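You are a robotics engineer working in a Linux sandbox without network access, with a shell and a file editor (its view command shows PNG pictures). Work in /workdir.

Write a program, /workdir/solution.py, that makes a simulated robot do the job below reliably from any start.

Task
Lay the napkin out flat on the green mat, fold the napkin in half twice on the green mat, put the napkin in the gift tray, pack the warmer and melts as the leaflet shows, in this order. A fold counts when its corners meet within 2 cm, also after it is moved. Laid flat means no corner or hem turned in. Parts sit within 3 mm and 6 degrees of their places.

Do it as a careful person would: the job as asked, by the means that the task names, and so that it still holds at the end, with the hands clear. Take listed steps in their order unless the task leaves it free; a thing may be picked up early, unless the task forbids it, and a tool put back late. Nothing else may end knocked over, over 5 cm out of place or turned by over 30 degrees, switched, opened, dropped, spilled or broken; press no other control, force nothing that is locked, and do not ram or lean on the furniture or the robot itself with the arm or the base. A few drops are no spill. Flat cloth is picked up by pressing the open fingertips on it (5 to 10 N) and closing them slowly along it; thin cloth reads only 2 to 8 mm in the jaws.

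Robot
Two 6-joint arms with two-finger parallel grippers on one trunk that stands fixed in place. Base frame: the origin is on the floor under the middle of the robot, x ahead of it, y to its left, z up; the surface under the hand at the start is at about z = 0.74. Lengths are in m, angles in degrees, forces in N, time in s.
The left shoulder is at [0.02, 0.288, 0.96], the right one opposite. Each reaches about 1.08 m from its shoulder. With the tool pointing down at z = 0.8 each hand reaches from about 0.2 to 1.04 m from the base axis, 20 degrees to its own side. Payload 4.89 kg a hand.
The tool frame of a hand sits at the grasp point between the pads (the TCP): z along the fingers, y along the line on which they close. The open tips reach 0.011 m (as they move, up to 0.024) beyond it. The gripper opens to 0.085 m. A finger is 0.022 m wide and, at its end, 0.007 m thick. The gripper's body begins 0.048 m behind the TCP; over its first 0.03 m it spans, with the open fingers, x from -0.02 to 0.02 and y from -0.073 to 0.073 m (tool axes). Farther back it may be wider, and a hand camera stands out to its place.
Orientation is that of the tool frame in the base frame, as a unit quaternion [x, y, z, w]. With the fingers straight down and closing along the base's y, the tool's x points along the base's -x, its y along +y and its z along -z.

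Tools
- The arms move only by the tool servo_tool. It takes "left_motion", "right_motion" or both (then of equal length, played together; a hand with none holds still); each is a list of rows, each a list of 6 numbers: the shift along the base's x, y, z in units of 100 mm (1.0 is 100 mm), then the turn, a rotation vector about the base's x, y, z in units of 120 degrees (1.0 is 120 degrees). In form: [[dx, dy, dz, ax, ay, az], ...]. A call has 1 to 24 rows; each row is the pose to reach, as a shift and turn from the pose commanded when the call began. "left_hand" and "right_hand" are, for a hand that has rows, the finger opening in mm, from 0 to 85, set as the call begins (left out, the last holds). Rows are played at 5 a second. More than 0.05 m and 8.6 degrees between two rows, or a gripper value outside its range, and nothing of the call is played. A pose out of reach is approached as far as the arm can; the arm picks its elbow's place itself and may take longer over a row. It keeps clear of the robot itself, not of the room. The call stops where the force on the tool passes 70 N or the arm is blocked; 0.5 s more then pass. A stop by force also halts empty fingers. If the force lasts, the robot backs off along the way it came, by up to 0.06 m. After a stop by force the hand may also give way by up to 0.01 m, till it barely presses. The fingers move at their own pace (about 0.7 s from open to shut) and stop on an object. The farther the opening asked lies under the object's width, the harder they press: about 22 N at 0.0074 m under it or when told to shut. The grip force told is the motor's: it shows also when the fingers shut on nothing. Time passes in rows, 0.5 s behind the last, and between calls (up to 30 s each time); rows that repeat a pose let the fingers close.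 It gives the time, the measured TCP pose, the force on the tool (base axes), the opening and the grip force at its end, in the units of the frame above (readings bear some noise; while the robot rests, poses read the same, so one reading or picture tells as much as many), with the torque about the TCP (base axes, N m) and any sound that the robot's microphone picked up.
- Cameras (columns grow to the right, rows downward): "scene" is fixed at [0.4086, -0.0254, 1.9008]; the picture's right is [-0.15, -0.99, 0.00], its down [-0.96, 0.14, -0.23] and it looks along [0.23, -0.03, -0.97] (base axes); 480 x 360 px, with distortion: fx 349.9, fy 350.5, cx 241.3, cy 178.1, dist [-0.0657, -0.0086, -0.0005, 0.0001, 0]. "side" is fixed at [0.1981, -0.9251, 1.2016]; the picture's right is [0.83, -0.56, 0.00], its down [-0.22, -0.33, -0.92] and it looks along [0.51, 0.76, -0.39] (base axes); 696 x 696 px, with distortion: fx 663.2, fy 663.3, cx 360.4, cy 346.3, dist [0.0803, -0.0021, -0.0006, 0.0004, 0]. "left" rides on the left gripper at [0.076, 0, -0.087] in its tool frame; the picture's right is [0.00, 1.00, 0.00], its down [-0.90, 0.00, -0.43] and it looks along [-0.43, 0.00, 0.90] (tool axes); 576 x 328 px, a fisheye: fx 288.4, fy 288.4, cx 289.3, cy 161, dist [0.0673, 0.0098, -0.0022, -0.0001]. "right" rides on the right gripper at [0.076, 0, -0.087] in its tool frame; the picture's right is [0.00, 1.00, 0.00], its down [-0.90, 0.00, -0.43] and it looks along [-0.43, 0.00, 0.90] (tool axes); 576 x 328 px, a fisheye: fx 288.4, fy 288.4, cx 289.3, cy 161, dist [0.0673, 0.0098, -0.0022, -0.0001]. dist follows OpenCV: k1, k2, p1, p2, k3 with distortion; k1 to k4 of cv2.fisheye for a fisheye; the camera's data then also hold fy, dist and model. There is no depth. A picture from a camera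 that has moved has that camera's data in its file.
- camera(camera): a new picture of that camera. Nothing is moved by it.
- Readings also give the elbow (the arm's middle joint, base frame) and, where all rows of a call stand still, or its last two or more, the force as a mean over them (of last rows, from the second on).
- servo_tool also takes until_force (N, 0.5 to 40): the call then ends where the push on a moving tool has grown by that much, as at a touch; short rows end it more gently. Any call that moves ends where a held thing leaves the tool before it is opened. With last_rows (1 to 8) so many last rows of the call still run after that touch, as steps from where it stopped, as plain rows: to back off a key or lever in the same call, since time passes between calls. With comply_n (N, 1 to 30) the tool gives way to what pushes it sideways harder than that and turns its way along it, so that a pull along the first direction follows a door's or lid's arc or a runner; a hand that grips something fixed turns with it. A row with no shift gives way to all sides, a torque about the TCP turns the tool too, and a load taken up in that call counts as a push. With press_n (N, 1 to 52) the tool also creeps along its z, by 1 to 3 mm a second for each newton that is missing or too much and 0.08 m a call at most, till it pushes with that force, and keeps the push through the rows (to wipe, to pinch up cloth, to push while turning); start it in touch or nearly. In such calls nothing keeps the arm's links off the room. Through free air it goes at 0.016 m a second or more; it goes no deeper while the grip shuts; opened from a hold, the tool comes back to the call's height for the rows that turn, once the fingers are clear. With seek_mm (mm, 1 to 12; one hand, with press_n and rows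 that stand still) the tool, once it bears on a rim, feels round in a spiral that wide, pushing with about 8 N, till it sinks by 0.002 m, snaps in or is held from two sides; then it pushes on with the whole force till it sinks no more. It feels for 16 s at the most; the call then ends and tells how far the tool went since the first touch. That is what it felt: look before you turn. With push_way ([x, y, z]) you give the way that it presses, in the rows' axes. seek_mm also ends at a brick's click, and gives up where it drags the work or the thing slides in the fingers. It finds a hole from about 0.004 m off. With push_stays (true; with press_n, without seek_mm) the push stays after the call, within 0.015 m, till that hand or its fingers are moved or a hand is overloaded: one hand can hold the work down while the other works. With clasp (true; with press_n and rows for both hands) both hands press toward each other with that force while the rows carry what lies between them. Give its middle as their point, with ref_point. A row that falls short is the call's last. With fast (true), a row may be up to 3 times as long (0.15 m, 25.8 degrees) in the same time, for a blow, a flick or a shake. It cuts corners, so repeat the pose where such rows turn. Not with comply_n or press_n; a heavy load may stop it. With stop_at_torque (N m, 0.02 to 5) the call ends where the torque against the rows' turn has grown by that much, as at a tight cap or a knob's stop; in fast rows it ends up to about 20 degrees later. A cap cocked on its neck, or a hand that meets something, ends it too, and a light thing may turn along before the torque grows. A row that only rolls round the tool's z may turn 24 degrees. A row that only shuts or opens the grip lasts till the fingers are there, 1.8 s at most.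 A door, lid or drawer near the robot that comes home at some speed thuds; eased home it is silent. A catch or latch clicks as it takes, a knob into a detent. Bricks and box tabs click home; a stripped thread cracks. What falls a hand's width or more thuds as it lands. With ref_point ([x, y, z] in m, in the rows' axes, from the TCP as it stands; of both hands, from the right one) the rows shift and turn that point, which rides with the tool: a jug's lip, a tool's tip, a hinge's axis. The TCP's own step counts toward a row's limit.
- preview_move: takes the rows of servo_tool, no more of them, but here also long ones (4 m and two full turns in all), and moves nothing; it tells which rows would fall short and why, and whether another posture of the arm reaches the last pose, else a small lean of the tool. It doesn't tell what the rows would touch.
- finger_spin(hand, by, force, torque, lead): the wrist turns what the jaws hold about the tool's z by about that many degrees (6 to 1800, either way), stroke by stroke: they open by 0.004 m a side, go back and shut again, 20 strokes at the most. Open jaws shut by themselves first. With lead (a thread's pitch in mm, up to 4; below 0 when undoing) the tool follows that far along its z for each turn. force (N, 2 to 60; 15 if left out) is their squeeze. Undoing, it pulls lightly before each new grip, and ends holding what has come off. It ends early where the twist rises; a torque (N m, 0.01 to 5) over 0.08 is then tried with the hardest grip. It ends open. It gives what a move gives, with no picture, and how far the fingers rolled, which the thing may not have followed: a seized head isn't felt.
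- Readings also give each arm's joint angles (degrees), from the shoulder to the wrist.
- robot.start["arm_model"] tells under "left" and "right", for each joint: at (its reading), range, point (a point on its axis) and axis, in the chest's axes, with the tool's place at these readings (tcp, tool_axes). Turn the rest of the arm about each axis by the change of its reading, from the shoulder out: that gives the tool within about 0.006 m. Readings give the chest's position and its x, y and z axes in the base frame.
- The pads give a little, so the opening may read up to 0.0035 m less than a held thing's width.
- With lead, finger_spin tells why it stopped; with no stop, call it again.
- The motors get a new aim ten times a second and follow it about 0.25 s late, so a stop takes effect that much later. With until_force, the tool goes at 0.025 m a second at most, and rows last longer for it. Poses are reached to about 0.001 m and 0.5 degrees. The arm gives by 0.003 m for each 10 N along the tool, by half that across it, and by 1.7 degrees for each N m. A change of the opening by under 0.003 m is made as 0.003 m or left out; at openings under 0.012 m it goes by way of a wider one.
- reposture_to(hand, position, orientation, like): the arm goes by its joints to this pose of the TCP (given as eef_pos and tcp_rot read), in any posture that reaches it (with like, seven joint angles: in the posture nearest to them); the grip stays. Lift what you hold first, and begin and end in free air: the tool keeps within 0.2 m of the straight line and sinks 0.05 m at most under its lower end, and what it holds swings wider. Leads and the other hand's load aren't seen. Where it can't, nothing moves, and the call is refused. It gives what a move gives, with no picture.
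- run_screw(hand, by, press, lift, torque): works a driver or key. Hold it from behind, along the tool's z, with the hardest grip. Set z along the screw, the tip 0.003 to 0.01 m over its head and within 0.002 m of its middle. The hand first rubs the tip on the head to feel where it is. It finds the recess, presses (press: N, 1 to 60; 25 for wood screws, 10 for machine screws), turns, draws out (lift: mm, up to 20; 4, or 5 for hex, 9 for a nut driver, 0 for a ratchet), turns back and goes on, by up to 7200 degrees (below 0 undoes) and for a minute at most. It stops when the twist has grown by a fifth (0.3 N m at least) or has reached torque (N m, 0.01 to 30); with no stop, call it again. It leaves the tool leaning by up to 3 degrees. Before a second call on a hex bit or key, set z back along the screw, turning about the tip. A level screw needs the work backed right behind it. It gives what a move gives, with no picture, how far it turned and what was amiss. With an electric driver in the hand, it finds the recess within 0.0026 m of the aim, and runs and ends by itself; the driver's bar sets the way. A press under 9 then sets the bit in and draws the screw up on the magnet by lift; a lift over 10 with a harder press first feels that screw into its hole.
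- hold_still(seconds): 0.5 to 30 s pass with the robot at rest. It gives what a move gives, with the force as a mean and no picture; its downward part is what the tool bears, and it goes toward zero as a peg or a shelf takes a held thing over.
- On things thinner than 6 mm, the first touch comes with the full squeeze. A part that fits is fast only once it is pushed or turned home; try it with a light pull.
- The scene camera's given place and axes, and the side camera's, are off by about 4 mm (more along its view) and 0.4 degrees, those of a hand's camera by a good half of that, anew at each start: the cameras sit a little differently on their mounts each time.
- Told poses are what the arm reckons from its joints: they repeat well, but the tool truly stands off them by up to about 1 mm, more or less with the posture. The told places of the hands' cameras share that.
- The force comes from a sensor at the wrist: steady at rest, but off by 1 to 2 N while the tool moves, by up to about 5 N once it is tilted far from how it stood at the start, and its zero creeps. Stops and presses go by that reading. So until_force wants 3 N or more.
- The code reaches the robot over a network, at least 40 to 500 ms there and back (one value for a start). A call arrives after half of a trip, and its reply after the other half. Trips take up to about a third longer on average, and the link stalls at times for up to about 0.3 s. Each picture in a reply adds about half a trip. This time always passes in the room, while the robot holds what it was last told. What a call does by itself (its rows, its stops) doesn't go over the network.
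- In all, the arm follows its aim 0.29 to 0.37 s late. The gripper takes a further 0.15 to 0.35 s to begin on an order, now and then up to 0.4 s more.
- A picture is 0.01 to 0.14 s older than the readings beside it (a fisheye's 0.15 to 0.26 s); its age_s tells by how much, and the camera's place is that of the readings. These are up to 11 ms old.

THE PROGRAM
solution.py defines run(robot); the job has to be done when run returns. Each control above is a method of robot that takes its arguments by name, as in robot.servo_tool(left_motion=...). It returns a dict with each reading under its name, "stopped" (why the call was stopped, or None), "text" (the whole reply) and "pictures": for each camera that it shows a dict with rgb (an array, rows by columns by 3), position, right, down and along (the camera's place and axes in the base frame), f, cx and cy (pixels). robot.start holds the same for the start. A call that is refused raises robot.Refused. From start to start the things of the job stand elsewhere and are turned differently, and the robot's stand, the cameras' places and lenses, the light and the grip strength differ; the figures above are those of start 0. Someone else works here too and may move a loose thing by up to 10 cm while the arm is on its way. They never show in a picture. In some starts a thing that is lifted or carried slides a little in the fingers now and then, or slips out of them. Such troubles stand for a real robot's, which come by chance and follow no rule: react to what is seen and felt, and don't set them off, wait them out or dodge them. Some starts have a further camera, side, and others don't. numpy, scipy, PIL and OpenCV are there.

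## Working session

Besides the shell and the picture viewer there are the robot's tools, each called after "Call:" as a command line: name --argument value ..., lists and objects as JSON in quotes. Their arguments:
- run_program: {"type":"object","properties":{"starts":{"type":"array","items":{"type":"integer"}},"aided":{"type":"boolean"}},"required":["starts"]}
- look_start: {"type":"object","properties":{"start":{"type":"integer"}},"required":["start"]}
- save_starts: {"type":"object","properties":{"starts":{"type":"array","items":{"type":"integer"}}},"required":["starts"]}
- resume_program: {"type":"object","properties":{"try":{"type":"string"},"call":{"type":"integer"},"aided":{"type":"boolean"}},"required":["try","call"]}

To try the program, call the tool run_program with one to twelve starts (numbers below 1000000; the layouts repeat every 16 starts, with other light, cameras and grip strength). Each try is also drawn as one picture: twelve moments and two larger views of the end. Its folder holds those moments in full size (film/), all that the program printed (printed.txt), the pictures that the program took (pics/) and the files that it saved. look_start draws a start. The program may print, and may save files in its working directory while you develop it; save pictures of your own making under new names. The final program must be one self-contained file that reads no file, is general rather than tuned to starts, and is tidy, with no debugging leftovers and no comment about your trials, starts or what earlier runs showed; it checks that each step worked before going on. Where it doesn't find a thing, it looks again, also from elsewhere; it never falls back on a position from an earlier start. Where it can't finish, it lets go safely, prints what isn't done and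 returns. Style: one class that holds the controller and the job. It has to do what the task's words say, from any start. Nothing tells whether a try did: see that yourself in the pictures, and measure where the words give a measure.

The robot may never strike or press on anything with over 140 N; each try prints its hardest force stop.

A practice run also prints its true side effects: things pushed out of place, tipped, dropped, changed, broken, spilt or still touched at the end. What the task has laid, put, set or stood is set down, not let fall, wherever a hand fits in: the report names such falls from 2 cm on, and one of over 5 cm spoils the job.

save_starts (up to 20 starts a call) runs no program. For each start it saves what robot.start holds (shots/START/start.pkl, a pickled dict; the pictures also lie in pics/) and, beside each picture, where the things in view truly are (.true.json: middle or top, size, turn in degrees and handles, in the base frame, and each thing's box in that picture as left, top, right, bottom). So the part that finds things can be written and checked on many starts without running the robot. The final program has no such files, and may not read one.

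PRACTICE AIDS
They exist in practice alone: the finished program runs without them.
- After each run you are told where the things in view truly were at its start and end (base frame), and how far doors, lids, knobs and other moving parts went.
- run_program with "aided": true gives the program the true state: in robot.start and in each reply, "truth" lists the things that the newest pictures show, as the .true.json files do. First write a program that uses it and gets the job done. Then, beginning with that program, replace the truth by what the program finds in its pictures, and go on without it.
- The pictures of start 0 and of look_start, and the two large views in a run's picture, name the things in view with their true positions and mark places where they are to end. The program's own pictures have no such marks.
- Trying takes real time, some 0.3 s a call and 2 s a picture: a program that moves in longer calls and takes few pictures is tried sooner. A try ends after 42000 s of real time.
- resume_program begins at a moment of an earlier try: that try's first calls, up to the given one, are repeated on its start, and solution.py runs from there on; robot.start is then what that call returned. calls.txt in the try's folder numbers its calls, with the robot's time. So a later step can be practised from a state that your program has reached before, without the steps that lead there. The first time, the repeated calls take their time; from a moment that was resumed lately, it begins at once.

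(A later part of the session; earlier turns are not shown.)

```bash
cd /workdir && cat src/d_cloth.py
```

```text
    # ------------------------------------------------------------------ handling the napkin

    def on_mat(self, x, y):
        return self.mat + (x, y)

    def park(self, hand):
        return self.aim(hand, self.on_mat(-0.12, 0.27) if hand == "left" else self.on_mat(-0.17, -0.44), 1.0)

    def survey(self):
        """Look down on the whole mat with the left hand, the right one out of the way."""
        self.go({"left": [self.raised("left", 0.86), self.aim("left", self.on_mat(-0.11, 0.02), 1.17)],
                 "right": [self.raised("right", 0.86), self.park("right")]}, grip=dict.fromkeys(HANDS, 85))
        return self.see_cloth(self.look("left"))

    def right_view(self):
        """Look at the near half of the mat with the right hand, while the left one holds the napkin."""
        self.go({"right": [self.raised("right", 0.86), self.aim("right", self.on_mat(-0.19, -0.12), 1.02, 30)]},
                grip={"right": 85})
        return self.see_cloth(self.look("right"))

    def fingers(self, hand, xy, up, yaw, lean=(0.0, 0.0), opening=0.0):
        """The pose with the fingertips over xy and their lowest corner `up` above the mat."""
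        pose = self.aim(hand, xy, TABLE + up, yaw, lean, finger_reach(opening))
        return pose + np.abs(self.attitude(pose).as_matrix()[2, :2]) @ (0.011, opening / 2 + 0.007) * UP

    def pinch_pose(self, hand, xy, up, yaw):
        """Fingertips level over xy; to reach, the hand leans along its heading and turns outward."""
        out = heading(xy - ARM_AXIS[hand])
        for share in np.linspace(0.0, 1.0, 10):
            way = yaw + share * wrap(out - yaw, 180)
            for slant in np.arange(0, 14 + 20 * share, 2) * np.sign(unit(way) @ unit(out)):
                pose = self.placed(xy, TABLE + up + 0.011 * abs(np.sin(np.radians(slant))), way, slant * unit(way), TIP)
                if self.reaches(hand, pose + 0.07 * UP):
                    return pose
        return pose

    def awkward(self, hand, xy, inward):
        """From 0 up: how badly a hand gets at a place, for its reach and for the leaflet."""
        pose = self.pinch_pose(hand, xy, 0.0, inward)
        by_leaflet = xy[0] > self.mat[0] + 0.17 and xy[1] < self.mat[1] - 0.1
        return abs(wrap(pose[3] - inward, 180)) / 30 + norm(pose[4:]) / 40 + 2 * by_leaflet

    def hover(self, spots, turn=0.0):
        """Open the jaws over spots of the napkin. spots: hand -> (xy, way in which the cloth will leave).

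        turn is how far the hands will have to turn afterwards.
        """
        poses = {}
        for hand, (xy, inward) in spots.items():
            facing = self.facing(hand, xy)
            options = [facing + wrap(inward + flip - facing) for flip in (0, 180)]
            yaw = min(options, key=lambda yaw: max(abs(yaw - facing), abs(yaw + turn - facing), 160))
            poses[hand] = [self.raised(hand, 0.85), self.pinch_pose(hand, xy, 0.075, yaw)]
        return not self.go(poses, grip=dict.fromkeys(spots, 38))

    def nip(self, spots):
        """From hovering, press the open fingertips on the spots and shut them. Returns the hands that got nothing."""
        yaws = {hand: self.pose(hand)[3] + wrap(inward - self.pose(hand)[3], 180) for hand, (_, inward) in spots.items()}
        self.go({hand: self.pinch_pose(hand, xy, 0.005, yaws[hand]) for hand, (xy, _) in spots.items()}, speed=0.15)
        self.bear_down(spots, 6)
        self.stay(spots, grip=0, press_n=6)
        for hand, (_, inward) in spots.items():
            self.twist[hand] = inward - self.pose(hand)[3]
        return self.empty(spots)

    def pinch(self, targets, inset, turn=0.0, corner=True):
        """Pinch the napkin up at points of its outline. targets: hand -> (point, way into the napkin)."""
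        for deeper in (0.0, 0.008):
            spots = {hand: (point + inset * unit(inward), inward) for hand, (point, inward) in targets.items()}
            if not self.hover(spots, turn):
                return False
            for hand, (point, inward) in targets.items():
                cloth = self.see_cloth(self.look(hand))
                near = np.zeros((0, 2)) if cloth is None else cloth["outline"][norm(cloth["outline"] - point) < 0.028]
                if len(near) < 8:
                    return False
                point = near[np.argmin(near @ unit(inward) if corner else norm(near - point))]
                spots[hand] = (point + (inset + deeper) * unit(inward), inward)
            targets = {hand: targets[hand] for hand in self.nip(spots)}
            if not targets:
                return True
            self.let_go(targets)
        return False

    def bear_down(self, hands, force):
        for _ in range(4):
            self.stay(hands, 3, press_n=force)
            if all(self.now[hand + "_ft_force"][2] > 0.7 * force for hand in hands):
                break

    def holds(self, hand, force=1.5):
        return 0.0003 < self.width(hand) < 0.018 and self.now[hand + "_grasp_force"] > force

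    def empty(self, hands):
        return [hand for hand in hands if not self.holds(hand, 2.9) or self.width(hand) < 0.0016]

    def holding(self, hand, xy, up, inward):
        """A pose with the fingertips `up` over xy and the held cloth leaving them along inward."""
        now = self.pose(hand)[3]
        aside = 200 * max(xy[1] - 0.24, 0.0) * (hand == "right")
        return self.aim(hand, xy, TABLE + up, now + wrap(inward - self.twist[hand] - now), (0.0, aside), TIP)

    def abreast(self, middle, up, way, span, splay=45):
        """Poses for both hands on one edge of the napkin, which lies square to way."""
        side = 1 if -135 < wrap(way) <= 45 else -1
        return {hand: self.holding(hand, middle + sign * span / 2 * unit(way + 90), up, way - sign * splay)
                for hand, sign in (("left", side), ("right", -side))}

    def carry(self, stations, speed=0.22):
        """Take the napkin through stations; tells whether the hands still hold it."""
        stopped = self.go({hand: [station[hand] for station in stations] for hand in stations[0]}, speed=speed)
        return not stopped and all(self.holds(hand) for hand in stations[0])

    def grip_point(self, hand):
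        pose = self.pose(hand)
        return pose[:3] + self.attitude(pose).apply([0.0, 0.0, TIP])

    def grip_middle(self):
        return (self.grip_point("left")[:2] + self.grip_point("right")[:2]) / 2

    def span(self):
        return norm(self.grip_point("left")[:2] - self.grip_point("right")[:2])

    def tension(self):
        across = unit(heading(self.grip_point("left") - self.grip_point("right")))
        return (np.array(self.now["right_ft_force"]) - self.now["left_ft_force"])[:2] @ across / 2

    def tauten(self, station, span, most, step):
        """Move the hands apart until the cloth between them pulls. station: span -> poses. Returns the span then."""
        while self.tension() < 0.8 and span < most:
            span = min(span + step, most)
            if not self.carry([station(span)]):
                return None
        return span

    def let_go(self, hands):
        self.stay(hands, grip=36)
        self.go({hand: self.raised(hand, 0.85) for hand in hands})

    def smooth_corners(self):
        """Open the jaws on the held corners and stroke those outward."""
        self.bear_down(HANDS, 3)
        self.stay(HANDS, grip=30, press_n=3)
        self.note("corners opened", side=True)
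        poses = {hand: self.pose(hand) for hand in HANDS}
        self.go({hand: pose - np.pad(self.SMOOTH * unit(pose[3] + self.twist[hand]), (0, 4)) for hand, pose in poses.items()},
                0.03, press_n=3)
        self.go({hand: self.raised(hand, 0.85) for hand in HANDS})

    def abandon(self):
        """Lay whatever is still held down on the mat."""
        lifted = [hand for hand in HANDS if self.holds(hand) and self.pose(hand)[2] > TABLE + 0.08]
        others = [hand for hand in HANDS if hand not in lifted]
        if others:
            self.let_go(others)
        if lifted:
            poses = {hand: self.pose(hand) for hand in lifted}
            middle = np.mean([pose[:2] for pose in poses.values()], 0)
            if others:
                self.go({others[0]: [self.raised(others[0], 0.9), self.park(others[0])]})
            self.go({hand: [self.raised(hand, TABLE + 0.4)]
                     + [self.aim(hand, pose[:2] - middle + self.on_mat(x, 0.02), TABLE + up, pose[3])
                        for x, up in ((-0.18, 0.4), (0.08, 0.04))] for hand, pose in poses.items()})
            self.let_go(lifted)

    # ------------------------------------------------------------------ spreading the napkin

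    def trail(self, cloth, tip):
        """Hang the napkin by a tip in front of the table and draw it back over the edge.

        Its lowest corner is wiped out straight and ends nearest to the robot.
        """
        inward, fill = self.inward_at(cloth, tip)
        facing = self.facing("left", self.mat)
        yaw = facing + wrap(inward - facing)
        turn = min((wrap(-160 - inward) + more for more in (-360, 0, 360)),
                   key=lambda turn: min(max(abs(yaw + flip - facing), abs(yaw + flip + turn - facing), 160)
                                        for flip in (-180, 0, 180)) + abs(turn) / 1000)
        self.note("tip", cloth, [tip])
        if not self.pinch({"left": (tip, inward)}, 0.027 if fill > 0.2 else 0.034, turn):
            return False
        yaw = self.pose("left")[3]

        def at(xy, up, share=1.0):
            return {"left": self.aim("left", xy, TABLE + up, yaw + share * turn, ahead=TIP)}

        brink = self.on_mat(-0.35, -0.1)
        return (self.carry([at(tip + 0.04 * unit(inward), 0.15, 0.0), at(self.on_mat(-0.1, -0.04), 0.47, 0.0)])
                and self.carry([at(brink, 0.47), at(brink, 0.21)])
                and self.carry([at(self.on_mat(-0.15, -0.08), 0.2), at(self.on_mat(0.11, 0.04), 0.09),
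                                at(self.on_mat(0.23, 0.12), 0.015)]))

    def open_up(self, cloth):
        """From any heap to a napkin that lies roughly square."""
        def bluntness(point):
            inward, fill = self.inward_at(cloth, point)
            return fill + 0.1 * self.awkward("left", point, inward) + 0.3 * sum(norm(point - old) < 0.04 for old in self.tips_tried)

        tip = min(cloth["outline"][::4], key=bluntness)
        self.tips_tried.append(tip)
        for _ in range(4):
            if not self.trail(cloth, tip):
                return False
            cloth, grip = self.right_view(), self.grip_point("left")[:2]
            if cloth is None:
                return False
            tip = cloth["outline"][np.argmax(norm(cloth["outline"] - grip))]
            self.note(f"trail L={norm(tip - grip):.3f}", cloth, [tip])
            if norm(tip - grip) > 0.4:
                break
            self.let_go(["left"])
            self.go({"right": self.park("right")})
        else:
            return False

        ring = cloth["outline"][np.abs(norm(cloth["outline"] - tip) - 0.095) < 0.002]
        hem = ring[np.argmin(ring @ unit(heading(grip - tip) + 90))]
        if not self.pinch({"right": (hem, self.inward_at(cloth, hem, 0.03)[0])}, 0.015, corner=False):
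            return False
        span = self.span() - 0.005

        def at(x, up):
            return self.abreast(self.on_mat(x, span / 2 - 0.14), up, 0, span, splay=80)

        if not (self.carry([{hand: self.raised(hand, 0.9) for hand in HANDS}, at(-0.1, 0.31)])
                and self.carry([at(-0.34, 0.31), at(-0.34, 0.19)])
                and self.carry([at(-0.17, 0.18), at(0.07, 0.04), at(0.11, 0.012)])):
            return False
        line = heading(self.grip_point("left") - self.grip_point("right"))
        self.let_go(["right"])
        cloth, grip = self.right_view(), self.grip_point("left")[:2]
        if cloth is None:
            return False
        tip = cloth["outline"][np.argmax(cloth["outline"] @ unit(line + 90))]
        self.note(f"corner d={norm(tip - grip):.3f}", cloth, [tip])
        return (0.22 < norm(tip - grip) < 0.35 and self.pinch({"right": (tip, self.inward_at(cloth, tip)[0])}, INSET)
                and self.lay(0, min(self.span(), 0.275)))

    def lay(self, way, span):
        """With two neighbouring corners held, hang the napkin and lay it out along x."""
        high = self.on_mat(-0.03, 0.0)
        if not self.carry([{hand: self.raised(hand, 0.86) for hand in HANDS}, self.abreast(high, 0.34, way, span)]):
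            return False
        span = self.tauten(lambda wide: self.abreast(high, 0.34, way, wide), span, NAPKIN + 0.003 - 1.41 * INSET, 0.007)
        if span is None:
            return False
        self.note(f"hang span {span:.3f}", side=True)

        def at(x, up):
            return self.abreast(self.on_mat(x, 0.0 if way else 0.02), up, way, span)

        if way:
            laid = (self.carry([at(-0.34, 0.34), at(-0.34, 0.24)])
                    and self.carry([at(-0.15, 0.22), at(0.075, 0.05), at(0.115, 0.008)]))
        else:
            laid = (self.carry([at(0.17, 0.315)])
                    and self.carry([at(0.15, 0.29), at(0.06, 0.245), at(-0.15, 0.04), at(-0.172, 0.006)]))
        if laid:
            self.smooth_corners()
        return laid

    @staticmethod
    def hem_targets(corners, first):
        """Which hand takes which end of the hem that runs from the corner `first` to the next one."""
        one, other = corners[first]["tip"], corners[(first + 1) % 4]["tip"]
        way = heading(other - one) + 90
        ends = [(one, way - 45), (other, way + 45)]
        return dict(zip(HANDS, ends[::-1] if first in (1, 2) else ends))

    def spread(self, cloth):
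        """One step toward a flat napkin: lay it again by its best hem, or open it up from a tip."""
        corners, (sides, _) = self.corners(cloth), self.measure(cloth)

        def doubt(first):
            targets = self.hem_targets(corners, first).items()
            return (min(corners[first]["flaw"], 2) + min(corners[(first + 1) % 4]["flaw"], 2)
                    + abs(sides[first] - NAPKIN) / 0.02 + 0.7 * self.hems_tried.count(first) + 0.3 * (first > 0)
                    + sum(self.awkward(hand, point + 0.03 * unit(inward), inward) for hand, (point, inward) in targets))

        first = min(range(4), key=doubt)
        if cloth["area"] > 0.062 and sides[first] > 0.24 and len(self.hems_tried) < (5 if cloth["area"] > 0.09 else 3):
            self.hems_tried.append(first)
            self.w("hem", first, [round(doubt(k), 1) for k in range(4)])
            return (self.pinch(self.hem_targets(corners, first), INSET, 90 * (first % 2))
                    and self.lay(180 * (first in (1, 2)), min(self.span(), 0.29)))
        self.hems_tried = []
        return self.open_up(cloth)

    # ------------------------------------------------------------------ folding and stowing the napkin

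    def drape(self, cloth):
        """The first fold: pinch both ends of the middle line, let the halves hang together and draw them down."""
        corners = self.corners(cloth)
        hems = {"left": corners[2:], "right": corners[:2]}

        def spots():
            far, near = (np.mean([corner["tip"] for corner in hems[hand]], 0) + (0.0, 0.0015) for hand in HANDS)
            line = heading(near - far)
            return {"left": (far + 0.02 * unit(line), line), "right": (near - 0.02 * unit(line), line + 180)}

        if not self.hover(spots()):
            return False
        for hand in HANDS:
            seen = self.see_cloth(self.look(hand))
            hems[hand] = [seen and self.corner_near(seen, corner["tip"], corner["inward"], 0.025) for corner in hems[hand]]
            if not all(hems[hand]):
                return False
        self.note("tips " + str([np.round((k["tip"] - self.mat) * 1000).astype(int).tolist() for h in HANDS for k in hems[h]]))
        if self.nip(spots()):
            return False
        start, span = self.grip_middle(), self.span() + 0.004
        goal = self.on_mat(-0.025, np.interp(self.mat[1], [0.15, 0.25], [-0.1, -0.13]))

        def at(origin, left, up, wide=None):
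            return self.abreast(origin + (0.0, left), up, -90, wide or span, splay=90)

        if not self.carry([at(start, 0.0, 0.06, self.span()), at(start, 0.0, 0.19), at(goal, 0.215, 0.19)], 0.15):
            return False
        span = self.tauten(lambda wide: at(goal, 0.215, 0.19, wide), span, span + 0.016, 0.004)
        self.note(f"hang {span}", side=True)
        if span is None or not self.carry([at(goal, 0.205, 0.16), at(goal, 0.135, 0.135), at(goal, 0.09, 0.1),
                                           at(goal, 0.0, 0.011)], 0.14):
            return False
        self.stay(HANDS, grip=24)
        self.carry([at(goal, -0.04, 0.009), at(goal, -0.045, 0.09)], 0.12)
        return True

    def side_by_side(self, middle, up, line, span, tilt=0.0, opening=0.0):
        """Poses for both hands on a line from left to right, their jaws closing across it and tilted ahead.

        To keep a tilt, a hand that would fall short leans along the line.
        """
        poses = {}
        for hand, side, yaw in (("left", -1, line), ("right", 1, line + 180)):
            for pitch in range(0, 22 if tilt else 1, 2):
                lean = tilt * unit(line + 90) + pitch * unit(yaw)
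                poses[hand] = self.fingers(hand, middle + side * span / 2 * unit(line), up, yaw, lean, opening)
                if np.allclose(poses[hand][4:], lean):
                    break
        return poses

    def ends_seen(self, ends, inward):
        """The left and the right end of an edge again, each from the hand that is over it. None if not there."""
        across = unit(heading(ends[1] - ends[0]))
        found = [self.square_corner(self.see_cloth(self.look(hand)), end, np.array([side * across, unit(inward)]))
                 for hand, end, side in zip(HANDS, ends, (1, -1))]
        self.note("ends " + str([None if f is None else np.round((f - self.mat) * 1000, 1).tolist() for f in [*ends, *found]]))
        return None if any(end is None for end in found) else np.array(found)

    def with_inner_fingers_still(self, opening, **options):
        """Change the opening of both hands so that the fingers on the napkin's side keep their place."""
        inward = unit(heading(self.grip_point("right") - self.grip_point("left")) + 90)
        for hand in HANDS:
            options[hand + "_motion"] = [[*(5 * (self.width(hand) - max(opening, 0.004)) * inward).tolist(), 0.0, 0.0, 0.0, 0.0]]
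            options[hand + "_hand"] = 1000 * opening
        self.call("servo_tool", **options)

    def sweep(self, cloth, openings, tilt, inset):
        """Pin the napkin with one finger of each hand and sweep all layers of its near edge up against that finger.

        The left hand stands `inset` from the edge's left end. Returns where the two ends lay, or None.
        """
        ends = np.array([corner["tip"] for corner in self.corners(cloth)[:2]])

        def at(up):
            line = heading(ends[1] - ends[0])
            middle = ends[0] + (inset + ABREAST / 2) * unit(line) + (openings[0] / 2 - 0.008) * unit(line + 90)
            return self.side_by_side(middle, up, line, ABREAST, tilt, openings[0])

        if self.go({hand: [self.raised(hand, 0.86), pose] for hand, pose in at(0.05).items()},
                   grip=dict.fromkeys(HANDS, 1000 * openings[0])):
            return None
        ends = self.ends_seen(ends, heading(ends[1] - ends[0]) + 90)
        if ends is None or self.go(at(0.003), 0.15):
            return None
        self.bear_down(HANDS, 5)
        for opening in [*openings[1:], 0.0]:
            self.with_inner_fingers_still(opening, press_n=5)
        empty = self.empty(HANDS)
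        self.note(f"swept {self.width('left')} {self.width('right')}", shot=True)
        return None if empty else ends

    def turn_over(self, cloth):
        """The second fold: carry the near end over to the far one and stroke its hems out."""
        far = np.array([corner["tip"] for corner in self.corners(cloth)[:1:-1]])
        near = self.sweep(cloth, [0.044], 3, self.FOLD_INSET)
        if near is None:
            return False
        start, span, line = self.grip_middle(), self.span(), heading(near[1] - near[0])
        from_left = (start - near[0]) @ unit(line)

        def lifted(ahead, up):
            return self.side_by_side(start + ahead * unit(line + 90), up, line, span)

        def landed(ahead, up, opening=0.0, wider=0.0):
            way = heading(far[1] - far[0])
            middle = far[0] + (from_left - wider / 2) * unit(way) + (ahead - 0.037) * unit(way + 90)
            return self.side_by_side(middle, up, way, span + wider, 0.0, opening)

        if not self.carry([lifted(0.01, 0.025), lifted(0.04, 0.06), lifted(0.09, 0.1)], 0.16):
            return False
        below = self.see_cloth(self.look("left"))
        self.note("lifted", below)
        if below is not None and (((below["outline"] - near[0]) @ unit(line + 90)) < 0.045).sum() > 40:
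            self.carry([lifted(0.04, 0.06), lifted(0.01, 0.025), lifted(0.0, 0.008)], 0.16)
            return False
        for stations in ([lifted(0.15, 0.11), landed(-0.05, 0.075)], None):
            if not self.carry(stations or [landed(-0.018, 0.035)], 0.16):
                return False
            again = self.ends_seen(far, heading(far[1] - far[0]) - 90)
            far = far if again is None else again
        if not self.carry([landed(0.0, 0.008)], 0.1):
            return False
        self.go(landed(0.0, 0.008, 0.04), grip=dict.fromkeys(HANDS, 40))
        self.note("opened", shot=True)
        out = self.FOLD_INSET - 0.009
        self.carry([landed(ahead, up, 0.04, share * out) for ahead, up, share in
                    ((0.016, 0.01, 0.0), (0.024, 0.022, 0.3), (0.035, 0.02, 0.7), (0.042, 0.013, 0.9), (0.046, 0.006, 1.0))], 0.06)
        self.bear_down(HANDS, 3)
        self.note("stroked", shot=True)
        self.carry([landed(0.046, 0.05, 0.04, out)], 0.1)
        return True

    def stow(self, cloth):
        """Take the folded napkin by its last fold, swing it toward the tray and draw it over the rim into the bay."""
        deep = self.DEEP
        ends = self.sweep(cloth, np.linspace(deep + 0.008, 0.016, 4), self.TILT, 0.019)
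        if ends is None:
            return False
        start, span, line = self.grip_middle(), self.span(), heading(ends[1] - ends[0])
        square = np.degrees(self.tray[5])

        def swung(turn):
            way = (self.on_tray(BAY, 0.22) - start) * (unit(turn)[1], 1 - unit(turn)[0])
            return self.side_by_side(start + way, 0.012, line + (square - line) * turn / 90, span)

        def over_bay(left, up):
            return self.side_by_side(self.on_tray(BAY, left), up, square, span)

        if not self.carry([swung(turn) for turn in range(0, 91, 15)], 0.1):
            return False
        self.note("swung", side=True)
        end = NAPKIN / 4 - 0.008 - (NAPKIN / 2 - deep)
        if not self.carry([over_bay(0.15, 0.056), over_bay(0.05, 0.056), over_bay(end + 0.02, 0.04), over_bay(end, 0.027)], 0.1):
            return False
        self.note("landed", side=True, shot=True)
        self.bear_down(HANDS, 3)
        for opening in (0.028, 0.052):
            self.with_inner_fingers_still(opening, press_n=3)
        self.note("unpleated", shot=True)
        self.go({hand: self.raised(hand, 0.87) for hand in HANDS})
        return True

    def is_stowed(self, widest):
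        """Whether the napkin lies within the bay as a square that is no wider than widest."""
        bay, turn = self.on_tray(BAY, 0.0), np.degrees(self.tray[5])
        self.go({"left": self.park("left"), "right": self.aim("right", bay - (0.02, 0.0), 0.98)}, grip={"right": 85})
        xy = grid(bay, 0.17, 0.17, CELL)
        mask = largest(self.napkin_mask(self.watch(), xy, TABLE + 0.022))
        if mask.sum() * CELL ** 2 < 0.7 * (NAPKIN / 2) ** 2:
            self.note("stowed: not seen")
            return False
        sides = np.array(cv2.minAreaRect(xy[mask].astype(np.float32) * 1000)[1]) / 1000
        farthest = np.abs((xy[mask] - bay) @ np.column_stack([unit(turn), unit(turn + 90)])).max()
        self.note(f"stowed {np.round(sides * 1000)} {farthest:.3f}", side=True)
        return sides.max() < widest and farthest < 0.116

    def fetch(self):
        """Find the napkin where it is off the mat and bring it back."""
        self.go({"left": [self.raised("left", 0.9), self.park("left")]})
        for pic in self.overviews():
            xy = grid(self.on_mat(-0.05, -0.35), 0.24, 0.35, CELL)
            depth = ndimage.distance_transform_edt(self.napkin_mask(pic, xy, TABLE + 0.025)) * CELL
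            if depth.max() > 0.025:
                break
        else:
            return False
        spot = xy.reshape(-1, 2)[np.argmax(depth)]
        self.move(self.raised("right", 0.95), self.pinch_pose("right", spot, 0.08, 0), opening=0.05)
        self.move(self.pinch_pose("right", spot, 0.0, 0), speed=0.025, until_force=4)
        self.bear_down(["right"], 8)
        self.stay(["right"], grip=0, press_n=8)
        if not self.empty(["right"]):
            self.move(self.raised("right", 0.9))
        self.abandon()
        return True
```

```bash
cd /workdir && cat src/g_job.py src/z_dev.py src/x_common.py src/run21.py src/run19.py
```

```text
    # ------------------------------------------------------------------ the job

    def find_mat(self):
        pics = [self.unmasked(camera, self.robot.start["pictures"][camera]) for camera in ("scene", "left")]
        for xy in ((0.55, 0.15), (0.7, 0.35), (0.7, 0.0)):
            self.mat = self.spot_mat(pics)
            if self.mat is not None:
                return True
            pics.append(self.view(np.array(xy), 1.15, 0, "left"))
        return False

    def get_bearings(self):
        """Find the mat and the tray, and learn how both hand cameras sit."""
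        if not self.find_mat():
            return False
        self.go({"left": self.park("left")})
        if not self.find_tray():
            return False
        self.go({"right": [self.raised("right", 0.95), self.aim("right", self.on_mat(-0.2, -0.62), 1.0)]})
        self.fit_sockets("left")
        return True

    def pack_napkin(self):
        """Spread, fold and stow the napkin. Each look at it decides what comes next."""
        folds = None
        while self.now["clock"] < NAPKIN_TIME:
            cloth = self.survey()
            if cloth is None:
                folds = None
                if not self.fetch():
                    return False
                continue
            before, folds = folds, 0 if self.is_flat(cloth) else None
            for times in (1, 2):
                if before in (times - 1, times) and self.is_folded(cloth, times):
                    folds = times
            self.describe(cloth, folds)
            if folds is None:
                done = self.spread(cloth)
            elif folds < 2:
                self.hems_tried = []
                done = self.turn_over(cloth) if folds else self.drape(cloth)
            else:
                done = self.find_tray() and self.stow(cloth)
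                if done and self.is_stowed(0.23):
                    return True
            if not done:
                self.note("abandon", shot=True)
                self.abandon()
        return False

    def clear_hands(self):
        self.go({hand: [self.raised(hand, 0.9), self.park(hand)] for hand in HANDS})

    def work(self):
        steps = {"finding the mat and the tray": self.get_bearings, "the napkin": self.pack_napkin,
                 "finding the sockets": self.find_tray}
        steps.update({"the " + name: partial(self.pack, name) for name in PARTS})
        try:
            for name, step in list(steps.items()):
                if not step():
                    break
                del steps[name]
        except self.robot.Refused as refusal:
            print("The robot refused a move:", refusal)
            self.put_down()
        if self.mat is not None:
            self.clear_hands()
        print("Not done: " + ", ".join(steps) if steps else "The gift tray is packed.")

    def put_down(self):
        """Lower whatever a hand still holds until it touches, and let it go."""
        for hand in HANDS:
            if self.now[hand + "_grasp_force"] > 2:
                pose = self.pose(hand)
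                self.go({hand: pose + (TABLE + TIP - pose[2]) * UP}, speed=0.025, until_force=5)
                self.stay([hand], grip=min(1000 * self.width(hand) + 12, 85))


def run(robot):
    GiftPacker(robot).work()


import time, json, os
class Dev(GiftPacker):
    CAP=5400; STEPS=[]; BACK=0.037; IRON=True
    STROKE=[(0.016,0.01,0.0),(0.024,0.022,0.004),(0.035,0.02,0.01),(0.042,0.013,0.014),(0.046,0.006,0.016)]
    def __init__(self, robot):
        super().__init__(robot); self.t0=time.time(); self.k=0; self.truth=robot.start.get('truth'); self.logf=open('log.txt','w'); self.released=None; self.npic=0
    def w(self,*a): print(f"[{time.time()-self.t0:.0f}s c{self.now['clock']}]",*a,file=self.logf,flush=True)
    def call(self,name,**a):
        if time.time()-self.t0>self.CAP: raise TimeoutError
        r=super().call(name,**a); n=self.now
        self.w('  ',name,{k:(len(v) if k.endswith('motion') else v) for k,v in a.items()},'STOP '+str(r) if r else '',*[f"|{h[0]} {np.round(self.pose(h),4).tolist()[:3]}{np.round(self.pose(h)[3:]).tolist()} F{n[h+'_ft_force']} w{n[h+'_width']} g{n[h+'_grasp_force']}" for h in HANDS if h+'_motion' in a])
        known=('clock','left','right','chest')
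        for line in n['text'].split('\n'):
            if not line.startswith(known): self.w('      TEXT',line[:300])
        return r
    def look(self,camera):
        r=self.robot.camera(camera=camera); self.truth=r.get('truth') or self.truth; self.npic+=1
        self.w('   look',camera,self.npic); self.pic=self.unmasked(camera,r['pictures'][camera])
        with open('truth.txt','a') as f: print(json.dumps({'cam':camera,'n':self.npic,'pos':list(self.pic['position']),'truth':r.get('truth'),'mat':None if self.mat is None else list(self.mat),**{h:[list(self.pose(h)),self.width(h)] for h in HANDS}}),file=f)
        return self.pic
    def shots(self,hands=HANDS):
        for h in hands: self.look(h)
    def true(self,name):
        for t in self.truth or []:
            if t['name']==name and 'top' not in t: return t
    def describe(self,cloth,folds):
        corners,(sides,stray)=self.corners(cloth),self.measure(cloth)
        self.note(f"SEEN {folds} "+" ".join("%.1f"%c["flaw"] for c in corners)+f" {np.round(sides*1000).astype(int)} {stray:.3f}",cloth,[c["tip"] for c in corners])
    def note(self,text,cloth=None,marks=(),side=False,shot=False):
        if shot: self.shots()
        if side:
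            try: self.look('side')
            except Exception: self.look('scene')
        n=self.true('napkin'); self.k+=1
        self.w(f'N{self.k}',text,'' if cloth is None else f"area {cloth['area']:.4f}",'' if not n else f"TRUE open {n['lies_open']} top {n['top_z']} "+str(np.round((np.array(n['own_corners'])-[*self.mat,TABLE])*1000).astype(int).tolist()))
        if cloth is not None:
            im=cloth['rgb'].astype(np.uint8).copy(); o=cloth['xy'][0,0]
            px=lambda p:(int((p[1]-o[1])/CELL),int((p[0]-o[0])/CELL))
            for p in marks: cv2.circle(im,px(p),7,(0,0,255),2)
            if n:
                for p in n['own_corners']: cv2.circle(im,px(p),3,(0,255,255),-1)
            im=np.ascontiguousarray(im[::-1,::-1][50:,40:]); cv2.putText(im,text[:30],(3,50),0,0.7,(255,255,255),2)
            cv2.imwrite(f'n{self.k:02d}.png',im[...,::-1])
TN={'tealight':'beeswax tealight','warmer':'melt warmer','dish':'warmer dish',**{k+' melt':k+' wax melt' for k in ('red','pink','orange','purple','green')}}
def _report(self,name,what,state,*more):
    t=self.true(TN[name])
    self.w('P',name,what,None if state is None else f"{np.round(state[:3]*1000,1).tolist()} tilt {tilt_of(state):.0f}",*more,'' if not t else f"TRUE {t['centre']} {t['tilt']}"+('' if state is None else f" err {np.round((state[:3]-t['centre'])*1000,1).tolist()}"))
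Dev.report=_report; Dev.OFF={}
def _go(self,paths,speed=0.24,grip=None,**o):
    r=GiftPacker.go(self,paths,speed,grip,**o)
    for h,p in paths.items():
        d=self.pose(h)-np.atleast_2d(p)[-1]
        if not r and (norm(d[:3])>0.004 or norm(d[3:])>2.5): self.w('SHORT',h,np.round(d,3).tolist())
    return r
Dev.go=_go
def start_no(): return int(os.getcwd().split('start')[-1].split('_')[0].split('/')[0]) if 'start' in os.getcwd() else 0

def reach(w): return 0.0245-0.057*(0.9954-np.sqrt(1-(w/114-0.096)**2))
def tn(c,text,cam='scene'):
    c.look(cam); c.note(text)
def tc(c): return np.array(c.true('napkin')['own_corners'])[:,:2]
def pair(c,mid,up,line,span,pitch,lean=(0,0),ahead=TIP,yaws=None):
    """hands on a line that runs from the left hand to the right one"""
    out={}
    for h,s,way,p in (('left',-1,line,pitch[0]),('right',1,line+180,pitch[1])):
        now=c.pose(h)[3] if yaws is None else yaws[h]
        out[h]=c.aim(h,mid+s*span/2*unit(line),TABLE+up+0.011*abs(np.sin(np.radians(p))),now+wrap(way-now,180),p*unit(way)+lean,ahead)
    return out
def shift(c,v,dz=0.0,**k):
    row=[[*(v*10).tolist(),dz*10,0,0,0]]
    return c.call('servo_tool',left_motion=row,right_motion=row,**k)
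def scoop(c,a,b,inward,deep,gap,tilt,pitch,yaws,force=4,steps=1):
    """a, b: points of the fold for left and right; inward: way into the cloth"""
    line=heading(b-a); span=norm(b-a); w=(deep+gap)*1000; u=unit(inward); mid=(a+b)/2+(deep-gap)/2*u
    c.go({h:[c.raised(h,0.84),p] for h,p in pair(c,mid,0.05,line,span,pitch,tilt*u,yaws=yaws).items()},grip=dict.fromkeys(HANDS,w))
    c.go(pair(c,mid,0.005,line,span,pitch,tilt*u),0.15); c.bear_down(HANDS,force); c.shots()
    if steps>1:
        shift(c,u*(w-16)/2000,left_hand=16.0,right_hand=16.0,press_n=force); w=16; c.shots()
    shift(c,u*(w/2000-0.002),left_hand=0.0,right_hand=0.0,press_n=force); c.shots(); c.note('scooped')
def scoop2(c,a,b,inward,deep,gap,tilt,pitch,yaws,force=4,mid_w=36,more=5):
    line=heading(b-a); span=norm(b-a); w=(deep+gap)*1000; u=unit(inward); mid=(a+b)/2+(deep-gap)/2*u
    c.go({h:[c.raised(h,0.84),p] for h,p in pair(c,mid,0.05,line,span,pitch,tilt*u,yaws=yaws).items()},grip=dict.fromkeys(HANDS,w))
    c.go(pair(c,mid,0.004+reach(w)-TIP,line,span,pitch,tilt*u),0.15); c.bear_down(HANDS,force); c.shots()
    shift(c,u*(w-mid_w)/2000,left_hand=float(mid_w),right_hand=float(mid_w),press_n=force); c.shots(); c.note('half')
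    row=[[*(u*(mid_w/2000-0.004)*10).tolist(),0,more*u[1]/120,-more*u[0]/120,0]]
    c.call('servo_tool',left_motion=row,right_motion=row,left_hand=0.0,right_hand=0.0,press_n=force); c.shots(); c.note('scooped')
def gather(c,hands,w,force=3.2,step=4.5):
    c.bear_down(hands,force)
    for o in np.linspace(w,13,int(round((w-13)/step))+1)[1:]: c.stay(hands,grip=o,press_n=force)
    c.stay(hands,grip=0,press_n=force)
def smooth(c,hands,w,way,force=3.2,steps=4):
    """open under press while the inner finger stays put"""
    c.bear_down(hands,force)
    for o in np.linspace(14,w,steps):
        a={}
        for h in hands:
            a[h+'_motion']=[[*(unit(way)*(o/1000-c.width(h))*5).tolist(),0,0,0,0]]; a[h+'_hand']=float(o)
        c.call('servo_tool',press_n=force,**a)
def tipat(c,h,xy,up,way,pitch=0.0,w=0.0):
    now=c.pose(h)[3]
    return c.aim(h,xy,TABLE+up+0.011*abs(np.sin(np.radians(pitch))),now+wrap(way-now,180),pitch*unit(way),reach(w) if w else TIP)
def probe(c,poses):
    a={}
    for h,p in poses.items():
        o=c.pose(h); a[h+'_motion']=[[*((p[:3]-o[:3])*10).tolist(),*((c.attitude(p)*c.attitude(o).inv()).as_rotvec(degrees=True)/120).tolist()]]
    try: return c.robot.preview_move(**a)['text'][:200]
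    except Exception as e: return repr(e)
def plough(c,edges,inward,deep,stack,pitch,yaws,force=5,gap=0.008,step=0.007):
    """edges: hand -> point of the edge"""
    u=unit(inward)
    def geo(h,w,lift):
        th=np.arcsin(min(lift/(w+0.007),0.2)); p=pitch[h]
        return c.aim(h,edges[h]+(deep-w/2)*u,TABLE+(w/2+0.007)*np.sin(th)+0.011*abs(np.sin(np.radians(p))),yaws[h],np.degrees(th)*u+p*unit(yaws[h]),reach(w*1000))
    w0=deep+gap; P={h:geo(h,w0,stack+0.0005) for h in edges}; up=lambda z: np.array([0,0,z,0,0,0])
    if c.go({h:[c.raised(h,0.84),P[h]+up(0.04)] for h in edges},grip=dict.fromkeys(edges,w0*1000)): return False
    c.go({h:P[h]+up(0.002) for h in edges},0.15); c.bear_down(edges,force)
    ws=list(np.linspace(w0,0.013,int(round((w0-0.013)/step))+1)[1:])+[0.004]
    for k,w in enumerate(ws):
        a={}
        for h in edges:
            Q=geo(h,w,stack+0.0005+0.0002*k)
            a[h+'_motion']=[[*((Q[:3]-P[h][:3])*10).tolist(),*((c.attitude(Q)*c.attitude(P[h]).inv()).as_rotvec(degrees=True)/120).tolist()]]; a[h+'_hand']=float(w*1000*(w>0.01)); P[h]=Q
        c.call('servo_tool',press_n=force,**a)
        if k==1: c.look('left'); c.note('half')
    c.shots(); c.note('ploughed')
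    return True
def run(robot):
    c=Dev(robot); c.fits=[]; j=start_no(); c.CAP=4500
    c.SMOOTH=(0.012,0.02)[j%2]; c.FOLD_INSET=(0.019,0.033)[j//2%2]; c.DEEP,c.TILT=((0.05,3.3),(0.06,2.9))[j//4%2]
    c.w('VAR',c.SMOOTH,c.FOLD_INSET,c.DEEP)
    try: c.work()
    except TimeoutError: print('cap')
def run(robot):
    c=Dev(robot); c.w(os.getcwd(),time.time())
    if not c.get_bearings(): print('no bearings'); return
    c.w('tray true',c.true('gift tray'))
    cloth=c.survey(); c.describe(cloth,None); H=0.085
    c.twist={'left':-180,'right':0}
    go=lambda st: c.go({h:[s[h] for s in st] for h in HANDS},grip=dict.fromkeys(HANDS,40))
    c.hover({'left':(c.on_mat(0.14,0.0),180),'right':(c.on_mat(-0.17,0),0)})
    for h,i in (('left',180),('right',0)): c.twist[h]=i-c.pose(h)[3]
    goal=c.on_mat(-0.025,np.interp(c.mat[1],[0.15,0.25],[-0.1,-0.13])); at=lambda l,up: c.abreast(goal+(0,l),up,-90,0.3,splay=90)
    go([at(0.215,0.19)]); go([at(0.135,0.135),at(-0.045,H)]); c.survey()
    y=goal[1]-c.mat[1]+0.068
    for x,up,tilt in ((-0.175,H,3),(-0.03,0.11,0),(0.155,H,0),(-0.01,H,4),(0.08,0.2,0)):
        go([c.side_by_side(c.on_mat(x,y),up,-90,0.126,tilt,0.04)])
    for a,up in ((0.12,0.2),(-0.06,H)): go([c.side_by_side(c.on_tray(BAY+a,0),up,-90,0.126)])
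    c.is_stowed(0.2)
    cloth=c.survey()
    tip=min(cloth["outline"][::4],key=lambda p:c.inward_at(cloth,p)[1]+0.1*c.awkward('left',p,c.inward_at(cloth,p)[0]))
    c.w('pinch',c.pinch({'left':(tip,c.inward_at(cloth,tip)[0])},0.027)); c.stay(['left'],grip=0); c.w(time.time())
```

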